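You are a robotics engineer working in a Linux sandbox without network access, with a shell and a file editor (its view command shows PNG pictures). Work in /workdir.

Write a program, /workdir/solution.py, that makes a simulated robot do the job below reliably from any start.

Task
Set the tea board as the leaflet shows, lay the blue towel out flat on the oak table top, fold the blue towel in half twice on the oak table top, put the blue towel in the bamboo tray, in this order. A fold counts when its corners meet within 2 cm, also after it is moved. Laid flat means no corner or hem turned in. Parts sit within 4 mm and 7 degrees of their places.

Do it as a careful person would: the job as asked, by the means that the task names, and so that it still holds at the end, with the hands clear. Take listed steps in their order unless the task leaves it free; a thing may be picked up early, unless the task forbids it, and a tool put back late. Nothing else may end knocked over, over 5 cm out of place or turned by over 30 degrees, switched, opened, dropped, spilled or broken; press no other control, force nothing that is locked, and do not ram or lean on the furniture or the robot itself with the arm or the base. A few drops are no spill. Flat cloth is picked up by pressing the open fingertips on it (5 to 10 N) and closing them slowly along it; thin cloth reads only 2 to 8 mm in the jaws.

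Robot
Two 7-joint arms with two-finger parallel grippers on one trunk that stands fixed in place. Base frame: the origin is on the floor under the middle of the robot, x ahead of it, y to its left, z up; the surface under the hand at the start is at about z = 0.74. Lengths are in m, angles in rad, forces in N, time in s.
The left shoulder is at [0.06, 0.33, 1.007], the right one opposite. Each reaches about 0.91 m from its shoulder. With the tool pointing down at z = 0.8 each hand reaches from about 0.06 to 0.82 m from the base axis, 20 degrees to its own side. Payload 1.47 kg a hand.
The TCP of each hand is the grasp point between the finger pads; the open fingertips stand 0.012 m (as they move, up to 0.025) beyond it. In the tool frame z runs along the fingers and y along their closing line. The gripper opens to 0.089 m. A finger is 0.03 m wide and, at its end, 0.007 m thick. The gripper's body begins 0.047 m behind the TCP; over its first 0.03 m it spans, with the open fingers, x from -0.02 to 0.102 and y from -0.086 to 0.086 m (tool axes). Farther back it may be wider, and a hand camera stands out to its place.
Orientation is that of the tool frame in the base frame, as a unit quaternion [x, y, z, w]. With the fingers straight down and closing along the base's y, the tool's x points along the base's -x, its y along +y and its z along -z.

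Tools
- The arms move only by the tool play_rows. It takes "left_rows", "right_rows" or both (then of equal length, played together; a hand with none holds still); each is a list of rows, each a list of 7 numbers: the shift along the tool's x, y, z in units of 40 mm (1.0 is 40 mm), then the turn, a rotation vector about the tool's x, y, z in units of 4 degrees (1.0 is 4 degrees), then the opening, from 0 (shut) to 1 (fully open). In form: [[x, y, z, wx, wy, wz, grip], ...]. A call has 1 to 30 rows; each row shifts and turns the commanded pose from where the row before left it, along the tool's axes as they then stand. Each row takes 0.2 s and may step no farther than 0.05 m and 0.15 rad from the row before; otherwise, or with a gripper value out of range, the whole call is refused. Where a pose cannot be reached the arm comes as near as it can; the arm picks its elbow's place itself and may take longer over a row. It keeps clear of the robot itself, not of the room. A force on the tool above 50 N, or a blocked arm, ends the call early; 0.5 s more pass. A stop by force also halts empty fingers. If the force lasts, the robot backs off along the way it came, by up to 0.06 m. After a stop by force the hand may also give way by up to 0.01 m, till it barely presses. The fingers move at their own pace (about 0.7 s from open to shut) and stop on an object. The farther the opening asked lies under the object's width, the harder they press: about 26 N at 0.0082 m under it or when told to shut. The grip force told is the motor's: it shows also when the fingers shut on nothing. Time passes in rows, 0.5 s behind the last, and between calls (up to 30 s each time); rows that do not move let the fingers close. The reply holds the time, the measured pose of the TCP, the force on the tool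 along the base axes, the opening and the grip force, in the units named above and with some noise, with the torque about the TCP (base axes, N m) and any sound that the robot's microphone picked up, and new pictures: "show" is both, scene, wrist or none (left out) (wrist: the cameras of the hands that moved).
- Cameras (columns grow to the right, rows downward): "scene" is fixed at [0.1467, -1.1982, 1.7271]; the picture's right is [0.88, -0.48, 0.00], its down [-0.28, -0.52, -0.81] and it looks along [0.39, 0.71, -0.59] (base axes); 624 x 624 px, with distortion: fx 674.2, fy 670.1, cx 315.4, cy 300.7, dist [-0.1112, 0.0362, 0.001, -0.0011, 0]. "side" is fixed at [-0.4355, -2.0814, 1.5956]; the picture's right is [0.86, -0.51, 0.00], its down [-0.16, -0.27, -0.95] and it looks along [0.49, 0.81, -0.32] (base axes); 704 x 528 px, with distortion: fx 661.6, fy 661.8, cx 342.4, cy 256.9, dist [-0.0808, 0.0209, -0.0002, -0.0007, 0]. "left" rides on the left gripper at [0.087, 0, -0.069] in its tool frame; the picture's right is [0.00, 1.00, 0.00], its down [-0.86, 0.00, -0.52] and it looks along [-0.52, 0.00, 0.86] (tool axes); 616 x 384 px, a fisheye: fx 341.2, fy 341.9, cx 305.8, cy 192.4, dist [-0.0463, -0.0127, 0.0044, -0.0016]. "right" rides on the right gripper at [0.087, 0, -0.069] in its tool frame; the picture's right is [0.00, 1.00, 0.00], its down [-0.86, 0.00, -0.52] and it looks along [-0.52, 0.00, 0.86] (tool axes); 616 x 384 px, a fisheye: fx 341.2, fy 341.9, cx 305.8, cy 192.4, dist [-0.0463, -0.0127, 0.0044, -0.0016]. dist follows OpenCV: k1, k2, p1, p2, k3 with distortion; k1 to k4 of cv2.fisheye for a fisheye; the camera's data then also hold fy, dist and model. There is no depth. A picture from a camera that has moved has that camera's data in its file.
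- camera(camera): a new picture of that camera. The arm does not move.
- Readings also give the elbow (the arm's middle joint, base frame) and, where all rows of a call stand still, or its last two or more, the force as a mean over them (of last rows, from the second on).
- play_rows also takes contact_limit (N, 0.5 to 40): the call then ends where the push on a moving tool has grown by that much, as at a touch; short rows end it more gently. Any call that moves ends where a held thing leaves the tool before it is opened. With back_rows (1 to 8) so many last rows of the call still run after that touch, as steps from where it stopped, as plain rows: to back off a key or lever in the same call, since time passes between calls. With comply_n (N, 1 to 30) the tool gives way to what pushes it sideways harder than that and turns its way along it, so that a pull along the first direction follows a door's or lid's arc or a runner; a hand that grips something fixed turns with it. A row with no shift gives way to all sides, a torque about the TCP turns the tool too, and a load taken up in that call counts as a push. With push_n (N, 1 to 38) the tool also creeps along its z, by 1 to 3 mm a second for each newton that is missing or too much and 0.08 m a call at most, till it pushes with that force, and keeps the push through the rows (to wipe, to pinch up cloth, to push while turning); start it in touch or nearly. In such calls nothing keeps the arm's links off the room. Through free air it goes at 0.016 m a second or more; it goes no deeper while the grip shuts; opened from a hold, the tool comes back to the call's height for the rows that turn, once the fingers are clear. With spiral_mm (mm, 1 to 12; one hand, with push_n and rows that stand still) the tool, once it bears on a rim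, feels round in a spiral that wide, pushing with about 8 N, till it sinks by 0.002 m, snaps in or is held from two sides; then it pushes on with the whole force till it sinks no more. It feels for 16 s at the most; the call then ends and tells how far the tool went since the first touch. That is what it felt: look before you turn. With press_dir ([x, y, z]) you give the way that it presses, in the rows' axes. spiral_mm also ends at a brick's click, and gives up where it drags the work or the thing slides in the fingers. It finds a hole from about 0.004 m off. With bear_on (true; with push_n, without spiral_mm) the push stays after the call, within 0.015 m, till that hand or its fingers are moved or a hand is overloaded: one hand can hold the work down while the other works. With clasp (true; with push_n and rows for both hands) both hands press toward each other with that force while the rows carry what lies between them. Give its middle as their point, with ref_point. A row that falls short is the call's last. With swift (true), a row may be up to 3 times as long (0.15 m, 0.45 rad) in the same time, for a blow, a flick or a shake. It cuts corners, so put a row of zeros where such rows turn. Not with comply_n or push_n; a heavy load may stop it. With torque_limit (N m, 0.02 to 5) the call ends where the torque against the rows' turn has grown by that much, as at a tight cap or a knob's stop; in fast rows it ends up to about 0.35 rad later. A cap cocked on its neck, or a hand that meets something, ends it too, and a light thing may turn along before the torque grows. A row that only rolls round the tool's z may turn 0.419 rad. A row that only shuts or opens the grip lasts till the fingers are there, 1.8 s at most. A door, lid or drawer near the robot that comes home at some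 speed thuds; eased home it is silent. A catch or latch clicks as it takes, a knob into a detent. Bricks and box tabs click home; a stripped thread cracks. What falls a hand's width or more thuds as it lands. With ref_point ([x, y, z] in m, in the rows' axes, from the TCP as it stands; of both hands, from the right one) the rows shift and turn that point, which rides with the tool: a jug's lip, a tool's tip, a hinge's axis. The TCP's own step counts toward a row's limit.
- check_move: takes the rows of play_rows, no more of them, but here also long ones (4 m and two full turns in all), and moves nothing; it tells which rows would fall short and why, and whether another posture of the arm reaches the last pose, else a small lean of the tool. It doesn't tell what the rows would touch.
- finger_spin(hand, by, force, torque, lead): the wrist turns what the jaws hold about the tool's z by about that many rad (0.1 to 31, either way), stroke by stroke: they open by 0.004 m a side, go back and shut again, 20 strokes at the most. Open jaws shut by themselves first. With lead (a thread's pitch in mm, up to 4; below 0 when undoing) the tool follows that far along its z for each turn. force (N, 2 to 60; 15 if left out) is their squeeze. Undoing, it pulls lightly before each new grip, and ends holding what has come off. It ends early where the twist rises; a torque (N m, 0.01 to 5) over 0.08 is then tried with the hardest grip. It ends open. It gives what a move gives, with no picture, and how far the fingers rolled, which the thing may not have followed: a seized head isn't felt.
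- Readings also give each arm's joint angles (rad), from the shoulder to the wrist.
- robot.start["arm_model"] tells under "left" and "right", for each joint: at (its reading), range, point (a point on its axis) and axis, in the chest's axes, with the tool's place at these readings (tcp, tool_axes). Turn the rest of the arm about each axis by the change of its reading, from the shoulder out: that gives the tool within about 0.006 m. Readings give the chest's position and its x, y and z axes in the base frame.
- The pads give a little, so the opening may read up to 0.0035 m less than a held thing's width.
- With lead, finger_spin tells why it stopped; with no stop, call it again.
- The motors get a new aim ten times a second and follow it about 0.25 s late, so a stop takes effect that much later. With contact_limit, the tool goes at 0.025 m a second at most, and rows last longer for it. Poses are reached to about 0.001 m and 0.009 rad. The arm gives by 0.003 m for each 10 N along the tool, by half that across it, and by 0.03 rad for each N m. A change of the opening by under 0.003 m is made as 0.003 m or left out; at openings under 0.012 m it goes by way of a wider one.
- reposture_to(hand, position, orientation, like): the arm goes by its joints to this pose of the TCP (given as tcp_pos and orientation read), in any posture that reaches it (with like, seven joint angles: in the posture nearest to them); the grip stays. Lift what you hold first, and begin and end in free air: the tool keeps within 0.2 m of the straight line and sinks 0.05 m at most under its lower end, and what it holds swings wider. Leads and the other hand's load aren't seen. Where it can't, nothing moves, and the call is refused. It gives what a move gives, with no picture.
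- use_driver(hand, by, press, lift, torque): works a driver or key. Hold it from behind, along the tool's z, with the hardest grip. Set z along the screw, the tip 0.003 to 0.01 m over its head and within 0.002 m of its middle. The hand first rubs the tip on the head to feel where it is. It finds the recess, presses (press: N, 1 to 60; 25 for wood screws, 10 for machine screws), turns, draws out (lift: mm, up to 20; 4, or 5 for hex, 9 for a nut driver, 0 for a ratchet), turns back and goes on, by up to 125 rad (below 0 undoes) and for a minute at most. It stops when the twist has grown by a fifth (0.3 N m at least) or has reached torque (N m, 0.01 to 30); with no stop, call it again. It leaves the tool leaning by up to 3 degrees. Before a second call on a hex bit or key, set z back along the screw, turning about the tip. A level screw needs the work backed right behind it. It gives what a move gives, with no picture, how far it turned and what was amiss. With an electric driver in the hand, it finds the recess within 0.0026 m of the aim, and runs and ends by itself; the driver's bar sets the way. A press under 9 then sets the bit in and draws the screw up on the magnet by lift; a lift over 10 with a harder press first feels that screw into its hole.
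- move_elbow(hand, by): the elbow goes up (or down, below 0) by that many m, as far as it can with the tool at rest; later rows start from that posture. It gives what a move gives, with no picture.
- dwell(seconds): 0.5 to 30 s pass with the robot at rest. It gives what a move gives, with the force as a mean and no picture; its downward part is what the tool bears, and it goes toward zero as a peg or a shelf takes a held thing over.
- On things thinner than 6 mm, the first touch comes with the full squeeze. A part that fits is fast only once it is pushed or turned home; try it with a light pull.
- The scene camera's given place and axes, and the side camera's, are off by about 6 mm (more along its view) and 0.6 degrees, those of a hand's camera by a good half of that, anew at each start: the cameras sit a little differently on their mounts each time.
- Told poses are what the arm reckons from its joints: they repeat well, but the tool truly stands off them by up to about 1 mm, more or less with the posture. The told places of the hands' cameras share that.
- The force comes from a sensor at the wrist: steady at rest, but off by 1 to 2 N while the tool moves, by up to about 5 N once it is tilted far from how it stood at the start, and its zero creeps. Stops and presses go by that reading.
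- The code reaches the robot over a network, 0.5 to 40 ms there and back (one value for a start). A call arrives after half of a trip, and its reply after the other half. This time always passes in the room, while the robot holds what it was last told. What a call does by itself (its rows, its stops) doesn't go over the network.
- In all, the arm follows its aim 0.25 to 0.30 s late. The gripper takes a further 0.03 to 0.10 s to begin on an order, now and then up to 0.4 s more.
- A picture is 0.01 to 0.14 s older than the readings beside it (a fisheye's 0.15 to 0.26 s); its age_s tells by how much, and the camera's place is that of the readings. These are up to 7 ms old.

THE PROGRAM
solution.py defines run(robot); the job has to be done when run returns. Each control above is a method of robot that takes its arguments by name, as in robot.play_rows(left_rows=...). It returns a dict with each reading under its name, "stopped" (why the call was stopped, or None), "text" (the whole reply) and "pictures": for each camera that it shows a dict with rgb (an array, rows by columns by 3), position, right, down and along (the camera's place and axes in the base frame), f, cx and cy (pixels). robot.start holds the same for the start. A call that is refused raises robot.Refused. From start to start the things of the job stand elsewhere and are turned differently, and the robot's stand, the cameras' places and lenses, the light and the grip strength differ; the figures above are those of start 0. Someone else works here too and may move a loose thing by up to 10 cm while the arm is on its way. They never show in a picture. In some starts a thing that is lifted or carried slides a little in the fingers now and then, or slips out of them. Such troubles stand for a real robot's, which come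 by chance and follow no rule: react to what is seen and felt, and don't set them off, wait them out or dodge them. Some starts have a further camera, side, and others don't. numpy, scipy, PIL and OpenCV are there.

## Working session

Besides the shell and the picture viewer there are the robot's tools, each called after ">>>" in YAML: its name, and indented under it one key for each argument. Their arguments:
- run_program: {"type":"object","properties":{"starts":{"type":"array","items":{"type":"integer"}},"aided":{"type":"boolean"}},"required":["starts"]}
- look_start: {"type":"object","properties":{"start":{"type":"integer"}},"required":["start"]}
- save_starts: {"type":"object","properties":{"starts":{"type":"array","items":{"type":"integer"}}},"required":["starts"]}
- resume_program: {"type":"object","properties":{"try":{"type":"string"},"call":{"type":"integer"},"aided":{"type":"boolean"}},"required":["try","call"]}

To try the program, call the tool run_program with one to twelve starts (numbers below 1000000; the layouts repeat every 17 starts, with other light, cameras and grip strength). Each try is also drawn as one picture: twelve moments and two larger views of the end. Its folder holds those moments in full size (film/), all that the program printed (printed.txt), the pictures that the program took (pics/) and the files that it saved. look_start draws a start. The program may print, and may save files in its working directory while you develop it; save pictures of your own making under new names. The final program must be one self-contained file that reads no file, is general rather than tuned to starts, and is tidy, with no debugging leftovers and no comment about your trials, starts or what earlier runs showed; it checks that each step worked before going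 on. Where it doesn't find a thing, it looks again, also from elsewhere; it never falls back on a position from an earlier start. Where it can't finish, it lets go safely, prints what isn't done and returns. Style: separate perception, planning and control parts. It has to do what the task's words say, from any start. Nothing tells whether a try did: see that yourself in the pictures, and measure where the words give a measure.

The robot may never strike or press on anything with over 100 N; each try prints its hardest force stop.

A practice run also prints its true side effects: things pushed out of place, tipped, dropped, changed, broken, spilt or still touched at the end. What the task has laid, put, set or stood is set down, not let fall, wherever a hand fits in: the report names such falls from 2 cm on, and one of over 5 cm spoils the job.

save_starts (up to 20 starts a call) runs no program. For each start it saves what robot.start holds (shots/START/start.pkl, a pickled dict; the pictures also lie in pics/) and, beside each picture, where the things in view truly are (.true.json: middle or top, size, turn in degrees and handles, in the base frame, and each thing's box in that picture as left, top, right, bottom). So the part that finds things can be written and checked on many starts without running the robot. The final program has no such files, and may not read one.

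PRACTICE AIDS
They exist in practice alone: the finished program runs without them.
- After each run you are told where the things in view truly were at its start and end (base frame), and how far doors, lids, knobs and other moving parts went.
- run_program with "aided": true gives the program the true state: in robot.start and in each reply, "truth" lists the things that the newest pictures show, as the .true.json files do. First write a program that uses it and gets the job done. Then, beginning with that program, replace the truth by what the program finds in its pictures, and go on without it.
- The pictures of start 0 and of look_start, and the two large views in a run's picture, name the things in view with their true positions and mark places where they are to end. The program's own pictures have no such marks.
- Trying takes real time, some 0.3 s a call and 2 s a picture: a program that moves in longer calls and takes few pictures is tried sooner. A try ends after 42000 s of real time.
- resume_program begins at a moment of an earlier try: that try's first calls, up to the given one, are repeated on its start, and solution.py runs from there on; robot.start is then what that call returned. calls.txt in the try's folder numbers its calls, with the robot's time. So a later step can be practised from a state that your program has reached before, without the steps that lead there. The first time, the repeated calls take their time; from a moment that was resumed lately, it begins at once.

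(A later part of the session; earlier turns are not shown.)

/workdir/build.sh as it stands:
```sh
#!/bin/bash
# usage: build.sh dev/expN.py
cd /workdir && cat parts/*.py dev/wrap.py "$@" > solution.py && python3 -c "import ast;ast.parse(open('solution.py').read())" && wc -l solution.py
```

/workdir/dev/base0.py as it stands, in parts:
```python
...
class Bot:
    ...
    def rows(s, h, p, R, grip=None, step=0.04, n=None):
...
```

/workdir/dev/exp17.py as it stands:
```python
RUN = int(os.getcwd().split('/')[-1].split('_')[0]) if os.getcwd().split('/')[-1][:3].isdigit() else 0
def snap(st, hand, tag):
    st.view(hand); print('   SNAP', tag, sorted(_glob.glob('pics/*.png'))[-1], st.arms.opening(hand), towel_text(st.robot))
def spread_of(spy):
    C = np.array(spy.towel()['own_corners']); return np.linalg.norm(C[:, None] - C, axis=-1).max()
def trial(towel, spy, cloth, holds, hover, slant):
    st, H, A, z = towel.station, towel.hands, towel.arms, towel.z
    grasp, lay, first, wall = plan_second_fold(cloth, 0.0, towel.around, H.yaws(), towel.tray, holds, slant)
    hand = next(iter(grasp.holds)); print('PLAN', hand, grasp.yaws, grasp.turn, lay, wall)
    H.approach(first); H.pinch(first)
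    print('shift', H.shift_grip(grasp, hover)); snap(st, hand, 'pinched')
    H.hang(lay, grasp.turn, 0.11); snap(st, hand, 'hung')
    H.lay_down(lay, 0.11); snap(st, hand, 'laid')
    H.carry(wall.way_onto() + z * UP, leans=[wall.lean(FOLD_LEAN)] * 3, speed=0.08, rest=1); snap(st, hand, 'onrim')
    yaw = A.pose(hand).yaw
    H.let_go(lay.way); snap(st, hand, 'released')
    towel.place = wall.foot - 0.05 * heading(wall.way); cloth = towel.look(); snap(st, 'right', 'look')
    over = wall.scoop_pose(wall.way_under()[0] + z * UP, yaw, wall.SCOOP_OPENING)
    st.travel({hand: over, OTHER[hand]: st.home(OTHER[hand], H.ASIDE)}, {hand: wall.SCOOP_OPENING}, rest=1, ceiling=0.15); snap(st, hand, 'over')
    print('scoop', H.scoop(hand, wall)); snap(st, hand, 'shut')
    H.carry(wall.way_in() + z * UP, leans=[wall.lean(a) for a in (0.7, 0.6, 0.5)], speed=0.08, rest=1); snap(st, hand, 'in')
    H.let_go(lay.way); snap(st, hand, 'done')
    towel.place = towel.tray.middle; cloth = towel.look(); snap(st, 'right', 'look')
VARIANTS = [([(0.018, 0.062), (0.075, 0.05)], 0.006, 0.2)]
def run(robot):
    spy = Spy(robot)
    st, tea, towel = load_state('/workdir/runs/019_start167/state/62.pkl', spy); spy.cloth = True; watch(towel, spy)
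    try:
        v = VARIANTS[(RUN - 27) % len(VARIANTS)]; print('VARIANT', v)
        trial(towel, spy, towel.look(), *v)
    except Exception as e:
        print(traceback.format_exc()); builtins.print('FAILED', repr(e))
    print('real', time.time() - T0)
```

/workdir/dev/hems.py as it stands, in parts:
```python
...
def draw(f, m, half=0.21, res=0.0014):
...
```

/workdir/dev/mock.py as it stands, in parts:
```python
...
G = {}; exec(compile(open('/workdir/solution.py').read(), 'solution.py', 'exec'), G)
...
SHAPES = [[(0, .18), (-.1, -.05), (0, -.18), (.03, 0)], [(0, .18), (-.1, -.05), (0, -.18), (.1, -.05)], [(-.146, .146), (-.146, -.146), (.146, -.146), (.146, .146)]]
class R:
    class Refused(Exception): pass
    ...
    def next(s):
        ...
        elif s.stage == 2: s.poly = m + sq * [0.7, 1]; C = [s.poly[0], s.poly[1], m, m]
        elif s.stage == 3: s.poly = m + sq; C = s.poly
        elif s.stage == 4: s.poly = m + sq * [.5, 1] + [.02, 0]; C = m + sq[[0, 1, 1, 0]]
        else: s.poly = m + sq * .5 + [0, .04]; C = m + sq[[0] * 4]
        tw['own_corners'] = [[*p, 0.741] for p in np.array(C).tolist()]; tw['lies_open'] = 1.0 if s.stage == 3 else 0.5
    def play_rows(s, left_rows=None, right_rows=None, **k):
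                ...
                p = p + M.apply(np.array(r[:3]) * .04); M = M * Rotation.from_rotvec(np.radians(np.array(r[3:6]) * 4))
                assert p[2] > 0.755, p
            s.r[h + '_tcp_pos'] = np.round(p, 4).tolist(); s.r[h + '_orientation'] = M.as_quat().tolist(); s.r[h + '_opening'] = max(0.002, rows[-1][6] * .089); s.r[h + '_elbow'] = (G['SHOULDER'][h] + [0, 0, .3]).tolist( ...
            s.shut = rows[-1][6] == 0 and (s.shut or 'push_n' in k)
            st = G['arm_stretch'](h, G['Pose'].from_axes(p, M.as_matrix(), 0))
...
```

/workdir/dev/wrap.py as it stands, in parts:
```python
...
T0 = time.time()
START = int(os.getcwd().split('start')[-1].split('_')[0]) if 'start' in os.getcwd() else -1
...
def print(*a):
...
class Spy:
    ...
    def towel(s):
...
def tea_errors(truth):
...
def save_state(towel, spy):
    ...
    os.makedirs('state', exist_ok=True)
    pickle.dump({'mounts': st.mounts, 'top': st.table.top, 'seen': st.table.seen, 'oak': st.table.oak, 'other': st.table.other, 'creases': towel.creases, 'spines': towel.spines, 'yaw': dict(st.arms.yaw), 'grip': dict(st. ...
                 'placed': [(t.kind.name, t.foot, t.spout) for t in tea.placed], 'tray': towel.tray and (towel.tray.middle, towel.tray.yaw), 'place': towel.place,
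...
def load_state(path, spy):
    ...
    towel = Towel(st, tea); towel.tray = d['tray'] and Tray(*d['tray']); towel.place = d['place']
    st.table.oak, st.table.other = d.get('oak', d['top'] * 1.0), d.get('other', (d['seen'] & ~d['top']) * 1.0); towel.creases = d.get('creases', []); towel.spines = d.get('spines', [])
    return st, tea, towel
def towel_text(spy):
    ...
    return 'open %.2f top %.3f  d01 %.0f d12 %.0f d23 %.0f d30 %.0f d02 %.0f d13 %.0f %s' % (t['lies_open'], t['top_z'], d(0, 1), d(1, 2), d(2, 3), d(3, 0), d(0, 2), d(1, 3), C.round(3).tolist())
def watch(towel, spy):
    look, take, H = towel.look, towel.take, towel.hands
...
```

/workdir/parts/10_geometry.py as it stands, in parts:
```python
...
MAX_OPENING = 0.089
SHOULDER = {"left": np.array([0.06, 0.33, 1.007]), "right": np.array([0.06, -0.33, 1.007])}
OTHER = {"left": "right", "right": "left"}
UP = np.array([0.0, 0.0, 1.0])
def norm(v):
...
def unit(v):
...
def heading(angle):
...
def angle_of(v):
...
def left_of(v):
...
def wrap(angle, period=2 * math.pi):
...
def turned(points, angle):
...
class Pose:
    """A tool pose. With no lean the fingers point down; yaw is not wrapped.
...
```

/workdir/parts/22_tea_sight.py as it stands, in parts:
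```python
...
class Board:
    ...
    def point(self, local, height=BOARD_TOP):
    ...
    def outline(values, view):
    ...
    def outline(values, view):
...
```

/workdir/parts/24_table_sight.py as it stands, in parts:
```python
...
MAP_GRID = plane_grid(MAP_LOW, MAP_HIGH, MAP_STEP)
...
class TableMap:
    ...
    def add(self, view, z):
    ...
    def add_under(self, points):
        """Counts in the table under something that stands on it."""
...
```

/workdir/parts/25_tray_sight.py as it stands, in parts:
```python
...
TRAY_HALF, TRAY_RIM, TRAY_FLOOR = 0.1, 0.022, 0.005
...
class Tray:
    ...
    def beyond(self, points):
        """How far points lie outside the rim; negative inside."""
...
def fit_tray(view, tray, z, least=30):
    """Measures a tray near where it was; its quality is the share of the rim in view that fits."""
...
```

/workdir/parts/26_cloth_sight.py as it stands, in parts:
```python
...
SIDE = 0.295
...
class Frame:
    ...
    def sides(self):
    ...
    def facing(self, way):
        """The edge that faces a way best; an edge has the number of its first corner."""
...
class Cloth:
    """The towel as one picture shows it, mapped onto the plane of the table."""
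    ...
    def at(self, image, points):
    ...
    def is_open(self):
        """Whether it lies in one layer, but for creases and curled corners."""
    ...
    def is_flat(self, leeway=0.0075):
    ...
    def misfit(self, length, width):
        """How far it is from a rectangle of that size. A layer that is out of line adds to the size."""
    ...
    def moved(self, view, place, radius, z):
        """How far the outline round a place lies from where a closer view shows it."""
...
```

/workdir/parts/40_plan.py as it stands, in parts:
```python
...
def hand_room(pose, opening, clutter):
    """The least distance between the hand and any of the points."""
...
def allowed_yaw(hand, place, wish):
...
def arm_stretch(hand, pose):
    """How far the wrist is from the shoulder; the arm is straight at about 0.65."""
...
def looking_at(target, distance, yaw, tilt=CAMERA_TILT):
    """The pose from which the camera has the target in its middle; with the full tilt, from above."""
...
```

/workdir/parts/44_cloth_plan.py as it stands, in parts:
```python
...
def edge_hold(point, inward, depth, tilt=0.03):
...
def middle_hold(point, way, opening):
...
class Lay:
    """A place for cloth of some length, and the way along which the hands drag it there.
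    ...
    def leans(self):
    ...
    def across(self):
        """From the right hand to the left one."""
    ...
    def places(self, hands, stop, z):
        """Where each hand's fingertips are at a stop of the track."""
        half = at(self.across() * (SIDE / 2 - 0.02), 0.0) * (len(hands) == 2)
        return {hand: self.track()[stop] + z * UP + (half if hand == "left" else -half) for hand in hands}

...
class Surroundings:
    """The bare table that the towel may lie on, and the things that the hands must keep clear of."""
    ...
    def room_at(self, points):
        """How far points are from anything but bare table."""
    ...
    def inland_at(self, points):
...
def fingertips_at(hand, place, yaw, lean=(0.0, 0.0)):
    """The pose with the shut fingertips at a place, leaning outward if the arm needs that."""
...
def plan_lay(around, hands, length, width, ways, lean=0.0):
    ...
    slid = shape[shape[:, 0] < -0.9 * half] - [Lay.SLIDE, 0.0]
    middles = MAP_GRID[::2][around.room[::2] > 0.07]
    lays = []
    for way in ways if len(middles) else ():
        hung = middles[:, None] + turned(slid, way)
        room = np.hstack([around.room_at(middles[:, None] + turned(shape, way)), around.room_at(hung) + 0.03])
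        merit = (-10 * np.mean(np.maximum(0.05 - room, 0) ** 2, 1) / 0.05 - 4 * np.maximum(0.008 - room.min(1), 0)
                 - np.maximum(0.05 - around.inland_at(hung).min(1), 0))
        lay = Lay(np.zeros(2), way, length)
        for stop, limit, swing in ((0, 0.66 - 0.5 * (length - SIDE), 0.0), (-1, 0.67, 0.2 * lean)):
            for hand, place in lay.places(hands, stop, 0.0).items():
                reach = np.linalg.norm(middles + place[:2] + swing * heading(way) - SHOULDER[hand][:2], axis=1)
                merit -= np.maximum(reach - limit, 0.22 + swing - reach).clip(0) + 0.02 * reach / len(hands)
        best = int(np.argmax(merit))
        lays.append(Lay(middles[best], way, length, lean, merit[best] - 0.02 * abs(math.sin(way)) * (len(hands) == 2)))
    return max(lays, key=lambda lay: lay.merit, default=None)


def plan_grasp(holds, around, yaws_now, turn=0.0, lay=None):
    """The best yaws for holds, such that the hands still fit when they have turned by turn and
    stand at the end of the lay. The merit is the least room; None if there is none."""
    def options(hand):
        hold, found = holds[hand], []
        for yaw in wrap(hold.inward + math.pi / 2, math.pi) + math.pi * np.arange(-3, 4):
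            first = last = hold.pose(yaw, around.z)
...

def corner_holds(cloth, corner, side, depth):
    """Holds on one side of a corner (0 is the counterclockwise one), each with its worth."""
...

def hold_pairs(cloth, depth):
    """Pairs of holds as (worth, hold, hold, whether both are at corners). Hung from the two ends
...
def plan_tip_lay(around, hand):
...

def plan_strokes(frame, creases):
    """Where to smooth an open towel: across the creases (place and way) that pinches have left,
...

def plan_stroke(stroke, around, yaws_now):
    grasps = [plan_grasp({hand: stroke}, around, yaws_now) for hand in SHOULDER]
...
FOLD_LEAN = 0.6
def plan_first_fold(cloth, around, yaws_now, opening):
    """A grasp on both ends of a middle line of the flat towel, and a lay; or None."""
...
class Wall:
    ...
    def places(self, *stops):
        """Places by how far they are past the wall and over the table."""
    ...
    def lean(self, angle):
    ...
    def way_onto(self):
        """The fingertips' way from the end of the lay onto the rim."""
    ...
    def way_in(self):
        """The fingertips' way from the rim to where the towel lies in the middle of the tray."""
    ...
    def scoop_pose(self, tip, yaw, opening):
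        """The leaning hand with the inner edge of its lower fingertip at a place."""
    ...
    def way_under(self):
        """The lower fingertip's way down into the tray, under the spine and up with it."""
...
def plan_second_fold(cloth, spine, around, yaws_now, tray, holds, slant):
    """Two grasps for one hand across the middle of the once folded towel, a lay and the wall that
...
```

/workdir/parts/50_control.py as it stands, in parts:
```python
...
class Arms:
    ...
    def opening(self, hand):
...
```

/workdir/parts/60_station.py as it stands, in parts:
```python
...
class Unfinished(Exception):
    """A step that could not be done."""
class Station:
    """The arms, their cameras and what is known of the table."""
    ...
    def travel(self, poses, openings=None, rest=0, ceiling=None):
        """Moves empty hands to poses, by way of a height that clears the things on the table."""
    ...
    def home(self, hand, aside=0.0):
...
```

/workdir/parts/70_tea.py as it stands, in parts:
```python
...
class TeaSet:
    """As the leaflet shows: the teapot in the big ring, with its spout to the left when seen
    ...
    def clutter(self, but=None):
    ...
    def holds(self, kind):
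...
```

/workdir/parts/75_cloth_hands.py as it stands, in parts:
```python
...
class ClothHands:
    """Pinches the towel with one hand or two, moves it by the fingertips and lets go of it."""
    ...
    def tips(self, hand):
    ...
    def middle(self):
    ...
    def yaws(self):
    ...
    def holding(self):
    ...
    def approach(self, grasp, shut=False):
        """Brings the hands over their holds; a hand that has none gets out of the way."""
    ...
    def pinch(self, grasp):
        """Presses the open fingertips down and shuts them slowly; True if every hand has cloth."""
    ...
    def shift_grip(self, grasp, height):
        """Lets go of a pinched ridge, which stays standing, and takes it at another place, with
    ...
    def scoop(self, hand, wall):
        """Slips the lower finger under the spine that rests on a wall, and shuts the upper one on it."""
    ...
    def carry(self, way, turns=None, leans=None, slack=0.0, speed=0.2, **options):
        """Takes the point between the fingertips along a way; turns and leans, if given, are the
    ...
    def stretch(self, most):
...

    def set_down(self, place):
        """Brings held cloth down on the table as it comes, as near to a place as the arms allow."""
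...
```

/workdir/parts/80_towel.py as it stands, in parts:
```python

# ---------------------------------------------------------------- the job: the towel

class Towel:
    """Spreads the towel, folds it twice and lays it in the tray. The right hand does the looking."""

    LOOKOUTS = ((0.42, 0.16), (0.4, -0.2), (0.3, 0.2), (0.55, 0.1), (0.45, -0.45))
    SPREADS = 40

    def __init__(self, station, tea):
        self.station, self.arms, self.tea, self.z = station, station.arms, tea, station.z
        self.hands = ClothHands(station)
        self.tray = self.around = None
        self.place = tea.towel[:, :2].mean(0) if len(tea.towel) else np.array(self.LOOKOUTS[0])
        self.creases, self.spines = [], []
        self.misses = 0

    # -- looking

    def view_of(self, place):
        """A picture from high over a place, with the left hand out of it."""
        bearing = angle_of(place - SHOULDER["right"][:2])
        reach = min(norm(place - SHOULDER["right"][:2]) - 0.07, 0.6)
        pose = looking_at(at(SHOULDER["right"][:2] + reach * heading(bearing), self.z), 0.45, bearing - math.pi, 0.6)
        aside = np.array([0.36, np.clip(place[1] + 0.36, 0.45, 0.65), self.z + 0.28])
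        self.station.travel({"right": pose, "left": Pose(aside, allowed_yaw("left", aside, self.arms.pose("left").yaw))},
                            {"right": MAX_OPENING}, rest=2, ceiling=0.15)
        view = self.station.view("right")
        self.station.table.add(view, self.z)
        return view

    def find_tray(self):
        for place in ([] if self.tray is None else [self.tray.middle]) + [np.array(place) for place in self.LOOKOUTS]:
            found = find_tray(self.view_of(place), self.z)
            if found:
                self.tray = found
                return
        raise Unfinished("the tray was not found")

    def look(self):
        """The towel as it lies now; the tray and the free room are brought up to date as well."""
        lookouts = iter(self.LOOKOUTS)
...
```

```bash
cd /workdir; python3 - <<'EOF'
import re
p='parts/44_cloth_plan.py'; s=open(p).read()

# plan_lay: take the best place at which the hands have room
old=s[s.index("    middles = MAP_GRID[::2][around.room[::2] > 0.07]"):s.index("def plan_grasp")]
new='''    middles = MAP_GRID[::2][around.room[::2] > 0.07]

    def merits(way):
        hung = middles[:, None] + turned(slid, way)
        room = np.hstack([around.room_at(middles[:, None] + turned(shape, way)), around.room_at(hung) + 0.03])
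        merit = (-10 * np.mean(np.maximum(0.05 - room, 0) ** 2, 1) / 0.05 - 4 * np.maximum(0.008 - room.min(1), 0)
                 - np.maximum(0.05 - around.inland_at(hung).min(1), 0) - 0.02 * abs(math.sin(way)) * (len(hands) == 2))
        for stop, limit, swing in ((0, 0.66 - 0.5 * (length - SIDE), 0.0), (-1, 0.67, 0.2 * lean)):
            for hand, place in Lay(np.zeros(2), way, length).places(hands, stop, 0.0).items():
                reach = np.linalg.norm(middles + place[:2] + swing * heading(way) - SHOULDER[hand][:2], axis=1)
                merit -= np.maximum(reach - limit, 0.22 + swing - reach).clip(0) + 0.02 * reach / len(hands)
        return merit

    def hands_fit(lay):
        return all(max(hand_room(fingertips_at(hand, place, lay.way + side, lay.leans()[-1]), 0.035, around.clutter)
                       for side in (-math.pi / 2, math.pi / 2)) > 0.009 for hand, place in lay.places(hands, -1, around.z).items())

    table = np.array([merits(way) for way in ways])
    ranked = zip(*np.unravel_index(np.argsort(-table, axis=None)[:3000:6], table.shape))
    return next(filter(hands_fit, (Lay(middles[j], ways[i], length, lean, table[i, j]) for i, j in ranked)), None)


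'''
s=s.replace(old,new)
s=s.replace('''        half = at(self.across() * (SIDE / 2 - 0.02), 0.0) * (len(hands) == 2)''','''        half = at(self.across() * (SIDE / 2 - 0.03), 0.0) * (len(hands) == 2)''')

old=s[s.index("def corner_holds"):s.index("def hold_pairs")]
new='''INSETS = [(0.052, 1.0), (0.036, 0.7), (0.02, 0.4)]


def corner_holds(cloth, corner, side, depth):
    """Holds on one side of a corner (0 is the counterclockwise one), each with its worth.
    A pinch close to the corner leaves it curled."""
    inward = angle_of(corner.sides[side]) + (math.pi / 2, -math.pi / 2)[side]
    for inset, worth in INSETS:
        distances = np.linalg.norm(cloth.outline - corner.point - (inset + 0.4 * corner.missing) * corner.sides[side], axis=1)
        index = np.argmin(distances)
        if inset < 0.03 or (distances[index] < 0.005 and cloth.inward[index] @ heading(inward) > 0.92):
            yield edge_hold(cloth.outline[index], inward, depth), worth


'''
s=s.replace(old,new)

old=s[s.index("def plan_strokes"):s.index("def plan_stroke(")]
new='''def crease_stroke(frame, place, way):
    """A stroke across the crease that a pinch has left; near a hem it ends on that hem."""
    a, b = np.roll(frame.corners, -frame.facing(way + math.pi), 0)[:2]
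    inward = left_of(unit(b - a))
    depth = (place - a) @ inward
    return middle_hold(place + (0.036 - depth) * (depth < 0.06) * inward, angle_of(inward), 0.066)


def corner_strokes(frame, leeway):
    """Strokes out along the diagonal at the corners that look short."""
    inwards = [unit(frame.corners.mean(0) - corner) for corner in frame.corners]
    return [middle_hold(corner + 0.048 * inward, angle_of(inward), 0.08)
            for corner, inward, gap in zip(frame.corners, inwards, frame.gaps) if gap > leeway]


'''
s=s.replace(old,new)
open(p,'w').write(s)

p='parts/80_towel.py'
open(p,'w').write('''
# ---------------------------------------------------------------- the job: the towel

class Towel:
    """Spreads the towel, folds it twice and lays it in the tray. The right hand does the looking."""

    LOOKOUTS = ((0.42, 0.16), (0.4, -0.2), (0.3, 0.2), (0.55, 0.1), (0.45, -0.45))
    ROUNDS, SPREADS, STROKES = 6, 40, 4
    DEPTH = 0.036
    FIRST = 0.044
    SECOND = [(0.018, 0.072), (0.075, 0.05)]
    SLANT = 0.2
    HOVER = 0.006

    def __init__(self, station, tea):
        self.station, self.arms, self.tea, self.z = station, station.arms, tea, station.z
        self.hands = ClothHands(station)
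        self.cloth = self.tray = self.around = None
        self.place = tea.towel[:, :2].mean(0) if len(tea.towel) else np.array(self.LOOKOUTS[0])
        self.creases = []           # place and way of those that the last pinches have left
        self.spine = 0.0            # the way that the first fold faces
        self.wall = self.stower = None
        self.misses = 0

    def run(self):
        self.look()
        for _ in range(self.ROUNDS):
            self.spread()
            if self.fold_once() and self.fold_again() and self.stow():
                return
            self.loosen()
        raise Unfinished("the towel is not folded in the tray")

    # -- looking

    def view_of(self, place):
        """A picture from high over a place, with the left hand out of it."""
        bearing = angle_of(place - SHOULDER["right"][:2])
        reach = min(norm(place - SHOULDER["right"][:2]) - 0.07, 0.6)
        pose = looking_at(at(SHOULDER["right"][:2] + reach * heading(bearing), self.z), 0.45, bearing - math.pi, 0.6)
        aside = np.array([0.36, np.clip(place[1] + 0.36, 0.45, 0.65), self.z + 0.28])
        self.station.travel({"right": pose, "left": Pose(aside, allowed_yaw("left", aside, self.arms.pose("left").yaw))},
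                            {"right": MAX_OPENING}, rest=2, ceiling=0.15)
        view = self.station.view("right")
        self.station.table.add(view, self.z)
        return view

    def find_tray(self):
        for place in ([] if self.tray is None else [self.tray.middle]) + [np.array(place) for place in self.LOOKOUTS]:
            found = find_tray(self.view_of(place), self.z)
            if found:
                self.tray = found
                return
        raise Unfinished("the tray was not found")

    def look(self, height=0.0):
        """Finds the towel, whose edges are at some height; the tray and the free room are brought up to date as well."""
        lookouts = iter(self.LOOKOUTS)
        for _ in range(len(self.LOOKOUTS) + 3):
            view = self.view_of(self.place)
            cloth = Cloth(view, self.z + height, self.place)
            moved, self.place = norm(cloth.middle - self.place), cloth.middle
            if cloth.whole or (cloth.found and moved < 0.02):
                break
            if not cloth.found:
                self.place = np.array(next(lookouts, self.LOOKOUTS[0]))
        if not cloth.found:
            raise Unfinished("the towel was not found")
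        if self.tray is None or fit_tray(view, self.tray, self.z).quality < 0.6:
            self.tray = find_tray(view, self.z) or self.tray
        if self.tray is None:
            self.find_tray()
        self.station.table.add_under(cloth.grid[cloth.mask][::5])
        self.tea.towel = np.zeros((0, 3))
        self.cloth = cloth
        self.around = Surroundings(self.station.table, self.tea.board, self.tray, self.tea.clutter(), self.z)

    def still_there(self, grasp):
        """Whether the hands, over their holds, see the towel where it was."""
        radius, leeway = (0.14 if self.cloth.frame else 0.045), (0.008 if self.cloth.is_open() else 0.018)
        return all(self.cloth.moved(self.station.view(hand), hold.point, radius, self.z) < leeway
                   for hand, hold in grasp.holds.items())

    # -- handling

    def take(self, grasp):
        """Pinches the towel; if that fails, looks at it again."""
        if self.hands.approach(grasp) and self.still_there(grasp):
            if self.hands.pinch(grasp):
                self.misses = 0
                return True
            self.hands.let_go()
            self.creases += [(hold.point, hold.inward) for hold in grasp.holds.values()]
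        self.misses += 1
        self.look()
        return False

    def hang_and_lay(self, grasp, lay, speed, taut=False):
        """Lays the held towel down, still holding it. True if it went as planned."""
        hands = self.hands
        if not hands.hang(lay, grasp.turn, speed):
            return False
        if taut:
            hands.stretch(SIDE - 0.02)
        return hands.holding() == hands.hands and hands.lay_down(lay, speed)

    def put_down(self, lay):
        """Lets go of the towel, after bringing it down on the table if it is not there yet."""
        hands = self.hands
        if len(hands.holding()) == 1 < len(hands.hands):
            hands.hands = hands.holding()
            empty = OTHER[hands.hands[0]]
            self.station.travel({empty: self.station.home(empty, hands.ASIDE)})
            if hands.middle()[2] > self.z + 0.2:
                lay = plan_tip_lay(self.around, hands.hands[0]) or lay
                hands.lay_down(lay, 0.2)
        hands.set_down(lay.middle)
        self.creases = [(hands.tips(hand)[:2], lay.way + math.pi) for hand in hands.hands]
        self.place = lay.middle
        hands.let_go(lay.way)

    def lay_anew(self, *planners):
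        """Hangs the towel up and lays it down as the first planner that finds a way says."""
        depth = self.DEPTH + 0.007 * (self.misses % 3)
        plan = next(filter(None, (planner(self.cloth, self.around, self.hands.yaws(), depth) for planner in planners)), None)
        if plan is None:
            raise Unfinished("the towel lies where it cannot be taken")
        if not self.take(plan[0]):
            return False
        self.hang_and_lay(*plan, speed=0.2, taut=len(plan[0].holds) == 2)
        self.put_down(plan[1])
        self.look()
        return True

    def smooth(self, leeway):
        """Makes one stroke, as that may shift the towel; False if there is none to make."""
        strokes = [crease_stroke(self.cloth.frame, *crease) for crease in self.creases] + corner_strokes(self.cloth.frame, leeway)
        for stroke in strokes:
            self.creases = self.creases[1:]
            grasp = plan_stroke(stroke, self.around, self.hands.yaws())
            if grasp and self.hands.approach(grasp, shut=True):
                self.hands.smooth(grasp)
                self.look()
                return True
        return False

    # -- the steps

    def spread(self):
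        """Lays the towel anew until it lies open, then smooths it. Where that gets no further,
        it is hung from one tip."""
        best, stalled, strokes, leeway = 0.0, 0.0, 0, 0.0075
        others = itertools.cycle((plan_one_hand_spread, plan_unfold))
        for _ in range(self.SPREADS):
            cloth = self.cloth
            if cloth.is_open() and strokes < self.STROKES and self.smooth(leeway):
                strokes += 1
                continue
            if cloth.is_flat(leeway):
                return
            if not self.misses:
                stalled = 0.0 if cloth.area > best + 0.004 else stalled + (0.5 if cloth.area > 0.8 * SIDE ** 2 else 1.0)
                best = max(best, cloth.area)
            planners = [plan_two_hand_spread, plan_one_hand_spread, plan_unfold]
            if stalled >= 2 or self.misses >= 3:
                planners, best, stalled = [next(others)] + planners, 0.0, 0.0
            if self.lay_anew(*planners):
                strokes, leeway = 0, min(0.0105, leeway + 0.001 * cloth.is_open())
        raise Unfinished("the towel did not come flat")

    def loosen(self):
        """Undoes a fold that is not good enough, or moves an open towel that could not be folded where it lay."""
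        for _ in range(3):
            first = plan_two_hand_spread if self.cloth.is_open() else plan_unfold
            if self.lay_anew(first, plan_one_hand_spread, plan_unfold):
                return

    def fold_once(self):
        for _ in range(3):
            plan = self.cloth.is_open() and not self.creases and plan_first_fold(self.cloth, self.around, self.hands.yaws(), self.FIRST)
            if plan and self.take(plan[0]):
                done = self.hang_and_lay(*plan, speed=0.11)
                self.put_down(plan[1])
                self.spine = plan[1].way
                self.look(0.002)
                return done and self.is_folded(SIDE, SIDE / 2)
        return False

    def fold_again(self):
        """Makes the second fold on the table, and leaves it leaning against a wall of the tray."""
        for _ in range(3):
            plan = self.is_folded(SIDE, SIDE / 2) and plan_second_fold(
                self.cloth, self.spine, self.around, self.hands.yaws(), self.tray, self.SECOND, self.SLANT)
            if plan and self.take(plan[2]):
                grasp, lay, _, self.wall = plan
                self.stower, = grasp.holds
                done = (self.hands.shift_grip(grasp, self.HOVER) and self.hang_and_lay(grasp, lay, speed=0.11)
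                        and self.hands.draw(self.wall, self.wall.way_onto()))
                yaw = self.arms.pose(self.stower).yaw
                self.put_down(lay)
                self.place, self.stow_yaw = self.wall.foot - SIDE / 4 * heading(self.wall.way), yaw
                self.look(0.004)
                return done and self.is_folded(SIDE / 2, SIDE / 2)
        return False

    def stow(self):
        hands, wall, hand = self.hands, self.wall, self.stower
        over = wall.scoop_pose(wall.way_under()[0] + self.z * UP, self.stow_yaw, wall.SCOOP_OPENING)
        done = self.station.travel({hand: over, OTHER[hand]: self.station.home(OTHER[hand], hands.ASIDE)},
                                   {hand: wall.SCOOP_OPENING}, rest=1, ceiling=0.15)
        if done:
            self.station.view(hand)
            done = hands.scoop(hand, wall) and hands.draw(wall, wall.way_in())
            hands.let_go(wall.way)
        self.place = self.tray.middle
        self.look(TRAY_FLOOR + 0.004)
        return done and self.is_folded(SIDE / 2, SIDE / 2) and self.tray.beyond(self.cloth.outline).max() < 0

    def is_folded(self, length, width):
        return self.cloth.misfit(length, width) < 0.02
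''')

p='parts/75_cloth_hands.py'; s=open(p).read()
s=s.replace('''    def set_down(self, place):''','''    def draw(self, wall, way):
        """Draws the held spine along a way toward a wall of the tray, or over it."""
        return self.carry(way + self.z * UP, leans=[wall.lean(FOLD_LEAN)] * len(way), speed=0.08, rest=1)

    def set_down(self, place):''')
open(p,'w').write(s)
EOF
grep -n "STROKE" parts/*.py
```

```text
parts/80_towel.py:8:    ROUNDS, SPREADS, STROKES = 6, 40, 4
parts/80_towel.py:156:            if cloth.is_open() and strokes < self.STROKES and self.smooth(leeway):
```

```bash
cd /workdir; python3 - <<'EOF'
p='parts/75_cloth_hands.py'; s=open(p).read()
s=s.replace('''    def draw(self, wall, way):
        """Draws the held spine along a way toward a wall of the tray, or over it."""
        return self.carry(way + self.z * UP, leans=[wall.lean(FOLD_LEAN)] * len(way), speed=0.08, rest=1)
''','''    def draw(self, wall, way, leans):
        """Draws the held spine along a way toward a wall of the tray, or over it."""
        return self.carry(way + self.z * UP, leans=[wall.lean(angle) for angle in leans], speed=0.08, rest=1)
''')
open(p,'w').write(s)
p='parts/80_towel.py'; s=open(p).read()
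s=s.replace("self.wall.way_onto()))","self.wall.way_onto(), [FOLD_LEAN] * 3))").replace("wall.way_in())","wall.way_in(), (0.7, 0.6, 0.5))")
open(p,'w').write(s)

p='dev/wrap.py'; s=open(p).read()
s=s.replace("'spines': towel.spines,","'spine': towel.spine,").replace("towel.spines = d.get('spines', [])","towel.spine = d.get('spine', 0.0)")
s=s[:s.index("def watch(towel, spy):")]+'''def snap(st, hand, tag):
    st.view(hand); print('   SNAP', tag, sorted(_glob.glob('pics/*.png'))[-1], st.arms.opening(hand), towel_text(st.robot))
def watch(towel, spy):
    look, take, H = towel.look, towel.take, towel.hands
    def looked(*a):
        look(*a); c = towel.cloth; save_state(towel, spy); F = c.frame
        print('LOOK call %d t %.0f real %.0f area %.2f whole %d open %d flat %d %s |' % (spy.n, spy.last['time'], time.time() - T0, c.area / SIDE ** 2, c.whole, c.is_open(), c.is_flat(),
              'sides %s gaps %s rag %.0f' % (np.round(F.sides * 1000).astype(int), np.round(F.gaps * 1000).astype(int), F.ragged * 1000) if F else ''), towel_text(spy))
    def taken(grasp):
        text = {h: (k.point.round(3).tolist(), round(math.degrees(k.inward)), round(float(grasp.yaws[h]), 2)) for h, k in grasp.holds.items()}
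        ok = take(grasp)
        print('  TAKE', ok, 'turn %.2f merit %.3f' % (grasp.turn, grasp.merit), text)
        return ok
    def logged(obj, name, text):
        f = getattr(obj, name)
        def g(*a, **kw):
            r = f(*a, **kw); print('   ', name, r, text(*a)); return r
        setattr(obj, name, g)
    towel.look, towel.take = looked, taken
    ops = lambda *a: '%s call %d' % ({h: towel.arms.opening(h) for h in H.hands}, spy.n)
    logged(H, 'smooth', lambda g: '%s %s' % ({h: (k.point.round(3).tolist(), round(math.degrees(k.inward))) for h, k in g.holds.items()}, towel_text(spy)))
    logged(H, 'hang', lambda lay, *a: 'lay %s way %d merit %.3f %s' % (lay.middle.round(3), math.degrees(lay.way), lay.merit, towel_text(spy)))
    logged(H, 'lay_down', lambda *a: towel_text(spy))
    logged(H, 'draw', lambda *a: towel_text(spy))
    for name in ('pinch', 'shift_grip', 'scoop'): logged(H, name, ops)
    logged(towel, 'still_there', lambda *a: '')
def worst(spy, pairs=False):
    t = spy.towel()
    if not t: return -1
    C = np.array(t['own_corners']); D = 1000 * np.linalg.norm(C[:, None] - C, axis=-1)
    return round(min(max(D[0, 1], D[2, 3]), max(D[1, 2], D[0, 3])) if pairs else D.max(), 1)
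def close_up(towel, point, tag, distance=0.14, tilt=-0.35, out=None):
    """dev: the right (or left) camera looks at a point from the side that out names"""
    st = towel.station; best = None
    for hand in SHOULDER:
        for turn in (0, 0.4, -0.4, 0.8, -0.8):
            for k in (-1, 0, 1):
                yaw = wrap(out + math.pi + turn) + 2 * math.pi * k
                pose = looking_at(at(point, towel.z + 0.005), distance, yaw, tilt)
                if allowed_yaw(hand, pose.p, yaw) == yaw and 0.3 < arm_stretch(hand, pose) < 0.62 and hand_room(pose, MAX_OPENING, towel.around.clutter) > 0.008:
                    cost = abs(turn) + 0.3 * (hand == 'left') + 0.02 * abs(yaw - st.arms.pose(hand).yaw)
                    if best is None or cost < best[0]: best = (cost, hand, pose)
    if best is None: return print('   no close-up', tag)
    _, hand, pose = best
    st.travel({hand: pose, OTHER[hand]: st.home(OTHER[hand], 0.22)}, {hand: MAX_OPENING}, rest=2, ceiling=0.15); snap(st, hand, tag)
'''
open(p,'w').write(s)

open('dev/exp18.py','w').write('''def run(robot):
    spy = Spy(robot); st = Station(spy); spy.station = st
    tea = TeaSet(st); mock = 'mock' in os.getcwd()
    try:
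        if mock: MOCK_TEA(tea)
        else: tea.run()
        print('RESULT', tea_errors(spy.truth), 'real', time.time() - T0)
        spy.cloth = True
        towel = Towel(st, tea); watch(towel, spy); H = towel.hands
        look = towel.look
        def limited(*a):
            if time.time() - T0 > 6300: raise Unfinished('time')
            return look(*a)
        towel.look = limited
        towel.is_folded = lambda l, w: towel.cloth.misfit(l, w) < 0.035
        def after(name, tag):
            f = getattr(H, name)
            def g(*a, **kw):
                r = f(*a, **kw)
                if towel.stage: [snap(st, h, towel.stage + tag) for h in H.hands]
                return r
            setattr(H, name, g)
        towel.stage = ''
        after('pinch', 'pinched'); after('shift_grip', 'shifted'); after('hang', 'hung'); after('lay_down', 'laid')
        def corners(tag, tilt):
            F = towel.cloth.frame
            if not F or not spy.towel(): return
            C = np.array(spy.towel()['own_corners'])[:, :2]
            for k in sorted(set(np.linalg.norm(C[:, None] - F.corners, axis=-1).argmin(1)))[:2]:
                close_up(towel, F.corners[k], tag, tilt=tilt, out=angle_of(F.corners[k] - F.corners.mean(0)))
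        towel.look()
        for rnd in range(2 if mock else 4):
            k = START // 17 + rnd
            INSETS[:] = [[(0.052, 1.0), (0.036, 0.7), (0.02, 0.4)], [(0.04, 1.0), (0.052, 0.8), (0.02, 0.4)]][START // 17 % 3 == 2]
            towel.FIRST = [0.044, 0.072][k % 2]
            towel.SLANT = [0.2, 0.0][k // 2 % 2]
            print('VARIANT', INSETS[0][0], towel.FIRST, towel.SLANT)
            towel.spread(); print('SPREAD call', spy.n, towel_text(spy))
            towel.stage = '1'; ok = towel.fold_once(); towel.stage = ''
            print('FOLD1', ok, worst(spy, True), 'call', spy.n, 'misfit %.1f' % (1000 * towel.cloth.misfit(SIDE, SIDE / 2)), towel_text(spy))
            if ok:
                corners('1corner', -0.35)
                towel.stage = '2'; ok = towel.fold_again(); towel.stage = ''
                print('FOLD2', ok, worst(spy), 'call', spy.n, 'misfit %.1f' % (1000 * towel.cloth.misfit(SIDE / 2, SIDE / 2)), towel_text(spy))
            if ok:
                corners('2corner', -0.35)
                ok = towel.stow()
                print('STOWED', ok, worst(spy), 'call', spy.n, 'misfit %.1f' % (1000 * towel.cloth.misfit(SIDE / 2, SIDE / 2)), towel_text(spy))
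                corners('3corner', 0.0)
            if time.time() - T0 > 4700: break
            towel.loosen()
    except Exception as e:
        print(traceback.format_exc() if not isinstance(e, Unfinished) else ''); print('FAILED', repr(e))
    print('real', time.time() - T0)
''')
EOF
./build.sh dev/exp18.py && time python3 dev/mock.py 5 | tail -70
```

```text
2341 solution.py
    still_there True
    pinch True {'right': 0.002} call 539
  TAKE True turn -1.05 merit 0.029 {'right': ([0.321, 0.234], -89, -3.13)}
    hang True lay [0.36 0.07] way 75 merit -0.020
    lay_down True
LOOK call 545 t 1077 real 66 area 0.25 whole 1 open 0 flat 0 sides [147 147 147 147] gaps [1 2 1 2] rag 1 |
    still_there True
    pinch True {'left': 0.002} call 551
  TAKE True turn 1.57 merit 0.029 {'left': ([0.291, 0.21], 0, 1.58)}
    hang True lay [0.34 0.03] way 255 merit -0.018
    lay_down True
LOOK call 559 t 1105 real 68 area 0.25 whole 1 open 0 flat 0 sides [146 146 145 146] gaps [0 1 1 2] rag 2 |
    still_there True
    pinch True {'left': 0.002} call 565
  TAKE True turn -1.54 merit 0.029 {'left': ([0.438, 0.168], 180, 4.71)}
    hang True lay [0.34 0.03] way 255 merit -0.018
    lay_down True
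LOOK call 573 t 1133 real 70 area 0.25 whole 1 open 0 flat 0 sides [146 146 145 146] gaps [0 1 1 2] rag 2 |
    still_there True
    pinch True {'left': 0.002} call 579
  TAKE True turn -1.54 merit 0.029 {'left': ([0.438, 0.168], 180, 4.71)}
    hang True lay [0.34 0.03] way 255 merit -0.018
    lay_down True
LOOK call 587 t 1161 real 71 area 0.25 whole 1 open 0 flat 0 sides [146 146 145 146] gaps [0 1 1 2] rag 2 |
    still_there True
    pinch True {'left': 0.002} call 593
  TAKE True turn -1.54 merit 0.029 {'left': ([0.438, 0.168], 180, 4.71)}
    hang True lay [0.34 0.03] way 255 merit -0.018
    lay_down True
LOOK call 601 t 1189 real 74 area 0.25 whole 1 open 0 flat 0 sides [146 146 145 146] gaps [0 1 1 2] rag 2 |
    still_there True
    pinch True {'left': 0.002} call 607
  TAKE True turn -1.54 merit 0.029 {'left': ([0.438, 0.168], 180, 4.71)}
    hang True lay [0.34 0.03] way 255 merit -0.018
    lay_down True
LOOK call 615 t 1217 real 76 area 0.25 whole 1 open 0 flat 0 sides [146 146 145 146] gaps [0 1 1 2] rag 2 |
    still_there True
    pinch True {'right': 0.002} call 621
  TAKE True turn -1.05 merit 0.029 {'right': ([0.321, 0.234], -89, -3.13)}
    hang True lay [0.36 0.07] way 75 merit -0.020
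    lay_down True
LOOK call 627 t 1243 real 77 area 0.25 whole 1 open 0 flat 0 sides [147 147 147 147] gaps [1 2 1 2] rag 1 |
    still_there True
    pinch True {'left': 0.002} call 633
  TAKE True turn 1.57 merit 0.029 {'left': ([0.291, 0.21], 0, 1.58)}
    hang True lay [0.34 0.03] way 255 merit -0.018
    lay_down True
LOOK call 641 t 1270 real 79 area 0.25 whole 1 open 0 flat 0 sides [146 146 145 146] gaps [0 1 1 2] rag 2 |
    still_there True
    pinch True {'left': 0.002} call 647
  TAKE True turn -1.54 merit 0.029 {'left': ([0.438, 0.168], 180, 4.71)}
    hang True lay [0.34 0.03] way 255 merit -0.018
    lay_down True
LOOK call 655 t 1299 real 81 area 0.25 whole 1 open 0 flat 0 sides [146 146 145 146] gaps [0 1 1 2] rag 2 |
    still_there True
    pinch True {'left': 0.002} call 661
  TAKE True turn -1.54 merit 0.029 {'left': ([0.438, 0.168], 180, 4.71)}
    hang True lay [0.34 0.03] way 255 merit -0.018
    lay_down True
LOOK call 669 t 1327 real 82 area 0.25 whole 1 open 0 flat 0 sides [146 146 145 146] gaps [0 1 1 2] rag 2 |
    still_there True
    pinch True {'left': 0.002} call 675
  TAKE True turn -1.54 merit 0.029 {'left': ([0.438, 0.168], 180, 4.71)}
    hang True lay [0.34 0.03] way 255 merit -0.018
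    lay_down True
LOOK call 683 t 1355 real 85 area 0.25 whole 1 open 0 flat 0 sides [146 146 145 146] gaps [0 1 1 2] rag 2 |

FAILED Unfinished('the towel did not come flat')
real 84.69157934188843

real	1m25.705s
user	1m24.687s
sys	0m1.123s
```

```bash
cd /workdir; python3 - <<'EOF'
p='dev/mock.py'; s=open(p).read()
s=s.replace("""        elif s.stage == 3: s.poly = m + sq; C = s.poly
        elif s.stage == 4: s.poly = m + sq * [.5, 1] + [.02, 0]; C = m + sq[[0, 1, 1, 0]]
        else: s.poly = m + sq * .5 + [0, .04]; C = m + sq[[0] * 4]
""","""        elif s.stage == 3: s.poly = (LAYS[-1].middle + G['turned'](sq, LAYS[-1].way)) if LAYS else m + sq; C = s.poly
        elif s.stage in (4, 5): s.poly = LAYS[-1].middle + G['turned'](sq * [.5, 1], LAYS[-1].way) if s.stage == 4 else s.poly; C = s.poly[[0, 1, 1, 0]]
        elif s.stage == 6: s.poly = LAYS[-1].middle + G['turned'](sq * .5 + [.05, 0], LAYS[-1].way); C = s.poly[[0] * 4]
        else: s.poly = np.array([cx - .185, cy + .35]) + sq * .5; C = s.poly[[0] * 4]
""")
s=s.replace("class R:","""LAYS = []
_lay = G['ClothHands'].lay_down
def lay_down(self, lay, speed): LAYS.append(lay); return _lay(self, lay, speed)
G['ClothHands'].lay_down = lay_down
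class R:""")
s=s.replace("s.shut = rows[-1][6] == 0 and (s.shut or 'push_n' in k)","s.shut = rows[-1][6] == 0 and (s.shut or 'push_n' in k or (s.stage >= 5 and rows[0][6] > 0.3))")
s=s.replace("assert p[2] > 0.755, p","assert p[2] > 0.75, p")
open(p,'w').write(s)
p='dev/exp18.py'; s=open(p).read()
s=s.replace("range(2 if mock else 4)","range(1 if mock else 4)").replace("if time.time() - T0 > 4700: break","if time.time() - T0 > 4700 or mock: break")
open(p,'w').write(s)
EOF
./build.sh dev/exp18.py && time python3 dev/mock.py 5 | tail -70
```

```text
2341 solution.py
RESULT pot 326.8 z0.740 t0 yaw-22 | ser 282.2 z0.740 t0 | lid 201.9 z0.740 t0 | cup 318.9 z0.740 t0 | cup 242.5 z0.740 t0 | cup 125.6 z0.740 t0 | cup 215.9 z0.740 t0 real
LOOK call 2 t 5 real 0 area 0.23 whole 1 open 0 flat 0 sides [154 154 133 133] gaps [17 17 16  2] rag 13 |
VARIANT 0.052 0.044 0.2
    still_there True
    pinch True {'right': 0.002} call 8
  TAKE True turn -0.78 merit 0.030 {'right': ([0.328, 0.234], -43, -2.32)}
    hang True lay [0.36 0.07] way 75 merit -0.020
    lay_down True
LOOK call 16 t 29 real 3 area 0.42 whole 1 open 0 flat 0  |
    still_there True
    pinch True {'right': 0.002, 'left': 0.002} call 24
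  TAKE True turn 0.19 merit 0.014 {'right': ([0.412, 0.075], 162, -5.03), 'left': ([0.459, 0.242], -195, 4.45)}
    hang True lay [0.48 0.12] way -5 merit -0.042
    lay_down True
LOOK call 31 t 63 real 4 area 0.70 whole 1 open 0 flat 0 sides [292 205 294 206] gaps [1 0 1 2] rag 1 |
    still_there True
    pinch True {'right': 0.002, 'left': 0.002} call 39
  TAKE True turn 0.00 merit 0.029 {'right': ([0.263, 0.056], 0, -4.71), 'left': ([0.263, 0.244], 2, 4.74)}
    hang True lay [0.39 0.11] way 180 merit -0.019
    lay_down True
LOOK call 46 t 95 real 5 area 1.00 whole 1 open 1 flat 1 sides [292 294 294 294] gaps [2 1 2 3] rag 2 |
    smooth None {'right': ([0.279, -0.025], 0)}
LOOK call 53 t 107 real 6 area 0.99 whole 1 open 1 flat 1 sides [291 293 294 293] gaps [2 2 1 3] rag 2 |
    smooth None {'left': ([0.279, 0.246], 0)}
LOOK call 60 t 121 real 6 area 0.99 whole 1 open 1 flat 1 sides [290 292 295 293] gaps [2 1 1 3] rag 2 |
SPREAD call 60
    still_there True
    pinch True {'right': 0.002, 'left': 0.002} call 68
   SNAP 1pinched pics/015_right.png 0.002
   SNAP 1pinched pics/016_left.png 0.002
  TAKE True turn 0.00 merit 0.030 {'right': ([0.369, -0.011], 0, -1.58), 'left': ([0.37, 0.232], 0, 4.72)}
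    hang True lay [0.41 0.11] way 0 merit -0.018
   SNAP 1hung pics/017_right.png 0.002
   SNAP 1hung pics/018_left.png 0.002
    lay_down True
   SNAP 1laid pics/019_right.png 0.002
   SNAP 1laid pics/020_left.png 0.002
LOOK call 80 t 144 real 7 area 0.50 whole 1 open 0 flat 0 sides [291 147 291 146] gaps [1 1 3 0] rag 2 |
FOLD1 True 0.0 call 80 misfit 4.0
   SNAP 1corner pics/022_right.png 0.089
   SNAP 1corner pics/023_left.png 0.089
    still_there True
    pinch True {'left': 0.002} call 91
   SNAP 2pinched pics/025_left.png 0.002
  TAKE True turn 0.00 merit 0.030 {'left': ([0.465, 0.09], 90, 0.0)}
    shift_grip True {'left': 0.002} call 97
   SNAP 2shifted pics/026_left.png 0.002
    hang True lay [0.33  0.184] way 90 merit 0.030
   SNAP 2hung pics/027_left.png 0.002
    lay_down True
   SNAP 2laid pics/028_left.png 0.002
    draw True
LOOK call 107 t 190 real 8 area 0.25 whole 1 open 0 flat 0 sides [146 146 146 145] gaps [1 2 2 1] rag 1 |
FOLD2 True 0.0 call 107 misfit 2.2
   SNAP 2corner pics/030_right.png 0.089
    scoop True {'left': 0.002} call 114
    draw True
LOOK call 119 t 217 real 8 area 0.24 whole 1 open 0 flat 0 sides [144 144 143 144] gaps [1 2 1 0] rag 1 |
STOWED True 0.0 call 119 misfit 4.4
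   no close-up 3corner
real 8.466902256011963

real	0m9.150s
user	0m9.082s
sys	0m0.248s
```

```bash
cd /workdir; cat > /tmp/m.sh <<'EOF'
s=$1; STAGE=2 python3 dev/mock.py $s 2>&1 | grep -E "STRETCH|Error|Trace|FOLD|STOW|FAILED|hang|close-up|TAKE|File" | cut -c1-150 | sed "s/^/$s: /" > /tmp/mock_$s.txt
EOF
seq 0 16 | xargs -P2 -n1 bash /tmp/m.sh; for s in $(seq 0 16); do grep -E "STRETCH|Error|Trace|FAILED|File" /tmp/mock_$s.txt | head -3; grep -E "hang" /tmp/mock_$s.txt | sed 's/ *hang True lay//' | tr '\n' ' '; grep -E "FOLD|STOW" /tmp/mock_$s.txt | awk '{printf "%s ", $3}'; grep TAKE /tmp/mock_$s.txt | tail -1 | cut -c14-80; done
```

```text
0: [ 0.58  -0.025] way 0 merit -0.072 0: [ 0.53  -0.045] way 5 merit -0.045 0: [0.48  0.034] way 90 merit 0.030 True True True e turn 0.00 merit 0.030 {'left': ([0.587, -0.06], 95, 3.23)}
1: [0.47 0.03] way 180 merit -0.084 1: [0.5   0.035] way 0 merit -0.042 1: [0.43  0.084] way 90 merit 0.030 True True True e turn 0.00 merit 0.030 {'left': ([0.555, 0.015], 90, -0.0)}
2: [0.39  0.015] way 180 merit -0.020 2: [0.4   0.015] way 0 merit -0.019 2: [0.33  0.084] way 90 merit 0.030 True True True e turn 0.00 merit 0.030 {'left': ([0.455, -0.005], 90, 0.0)}
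3: [0.41 0.2 ] way 180 merit -0.111 3: [0.52  0.245] way -20 merit -0.082 False e turn -0.34 merit 0.030 {'right': ([0.389, 0.079], 0, -1.58), 'lef
4: [0.51 0.08] way 0 merit -0.042 4: [0.45  0.075] way 0 merit -0.032 4: [0.38  0.134] way 90 merit 0.030 True True True e turn 0.00 merit 0.030 {'left': ([0.505, 0.054], 90, 0.0)}
5: [0.39 0.11] way 180 merit -0.019 5: [0.41 0.11] way 0 merit -0.018 5: [0.33  0.184] way 90 merit 0.030 True True True e turn 0.00 merit 0.030 {'left': ([0.465, 0.09], 90, 0.0)}
6: [0.44  0.055] way 180 merit -0.020 6: [0.45  0.055] way 0 merit -0.018 6: [0.38  0.134] way 90 merit 0.030 True True True e turn 0.00 merit 0.030 {'left': ([0.505, 0.035], 90, -0.01)}
7: [0.51 0.1 ] way 0 merit -0.062 7: [0.48  0.105] way 5 merit -0.077 7: [0.38  0.134] way 90 merit 0.030 True True True e turn 0.00 merit 0.030 {'left': ([0.536, 0.09], 95, 3.23)}
8: [ 0.44  -0.045] way 180 merit -0.020 8: [ 0.45  -0.045] way 0 merit -0.018 8: [0.38  0.034] way 90 merit 0.030 True True True e turn 0.00 merit 0.030 {'left': ([0.505, -0.065], 90, -0.0)}
9: [0.51  0.115] way 0 merit -0.033 9: [0.45 0.11] way 0 merit -0.019 9: [0.38  0.184] way 90 merit 0.030 True True False e turn 0.00 merit 0.030 {'left': ([0.504, 0.09], 90, 0.0)}
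10: [0.44  0.025] way 180 merit -0.020 10: [0.45 0.02] way 0 merit -0.018 10: [0.38  0.134] way 90 merit 0.030 True True True ue turn 0.00 merit 0.030 {'left': ([0.504, 0.0], 90, -0.0)}
11: [0.39 0.02] way 180 merit -0.024 11: [0.4  0.02] way 0 merit -0.021 11: [0.33  0.084] way 90 merit 0.030 True True True ue turn 0.00 merit 0.030 {'left': ([0.455, 0.0], 90, -0.0)}
12: [0.44  0.065] way 180 merit -0.033 12: [0.45 0.07] way 0 merit -0.025 12: [0.38  0.134] way 90 merit 0.030 True True True ue turn 0.00 merit 0.030 {'left': ([0.505, 0.05], 90, -0.0)}
13: [0.58  0.005] way 0 merit -0.065 13: [0.53 0.  ] way 0 merit -0.035 13: [0.48  0.084] way 90 merit 0.030 True True True ue turn 0.00 merit 0.030 {'left': ([0.585, -0.02], 90, 0.0)}
14: [0.44  0.045] way 180 merit -0.020 14: [0.45 0.05] way 0 merit -0.018 14: [0.38  0.134] way 90 merit 0.030 True True True ue turn 0.00 merit 0.030 {'left': ([0.505, 0.03], 90, -0.0)}
15: [0.56  0.045] way 0 merit -0.037 15: [0.5  0.05] way 0 merit -0.020 15: [0.43  0.134] way 90 merit 0.030 True True True ue turn 0.00 merit 0.030 {'left': ([0.555, 0.03], 90, -0.0)}
16: [0.56 0.02] way 0 merit -0.035 16: [0.5   0.015] way 0 merit -0.022 16: [0.43  0.084] way 90 merit 0.030 True True True ue turn 0.00 merit 0.030 {'left': ([0.554, -0.005], 90, 0.0)}
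```

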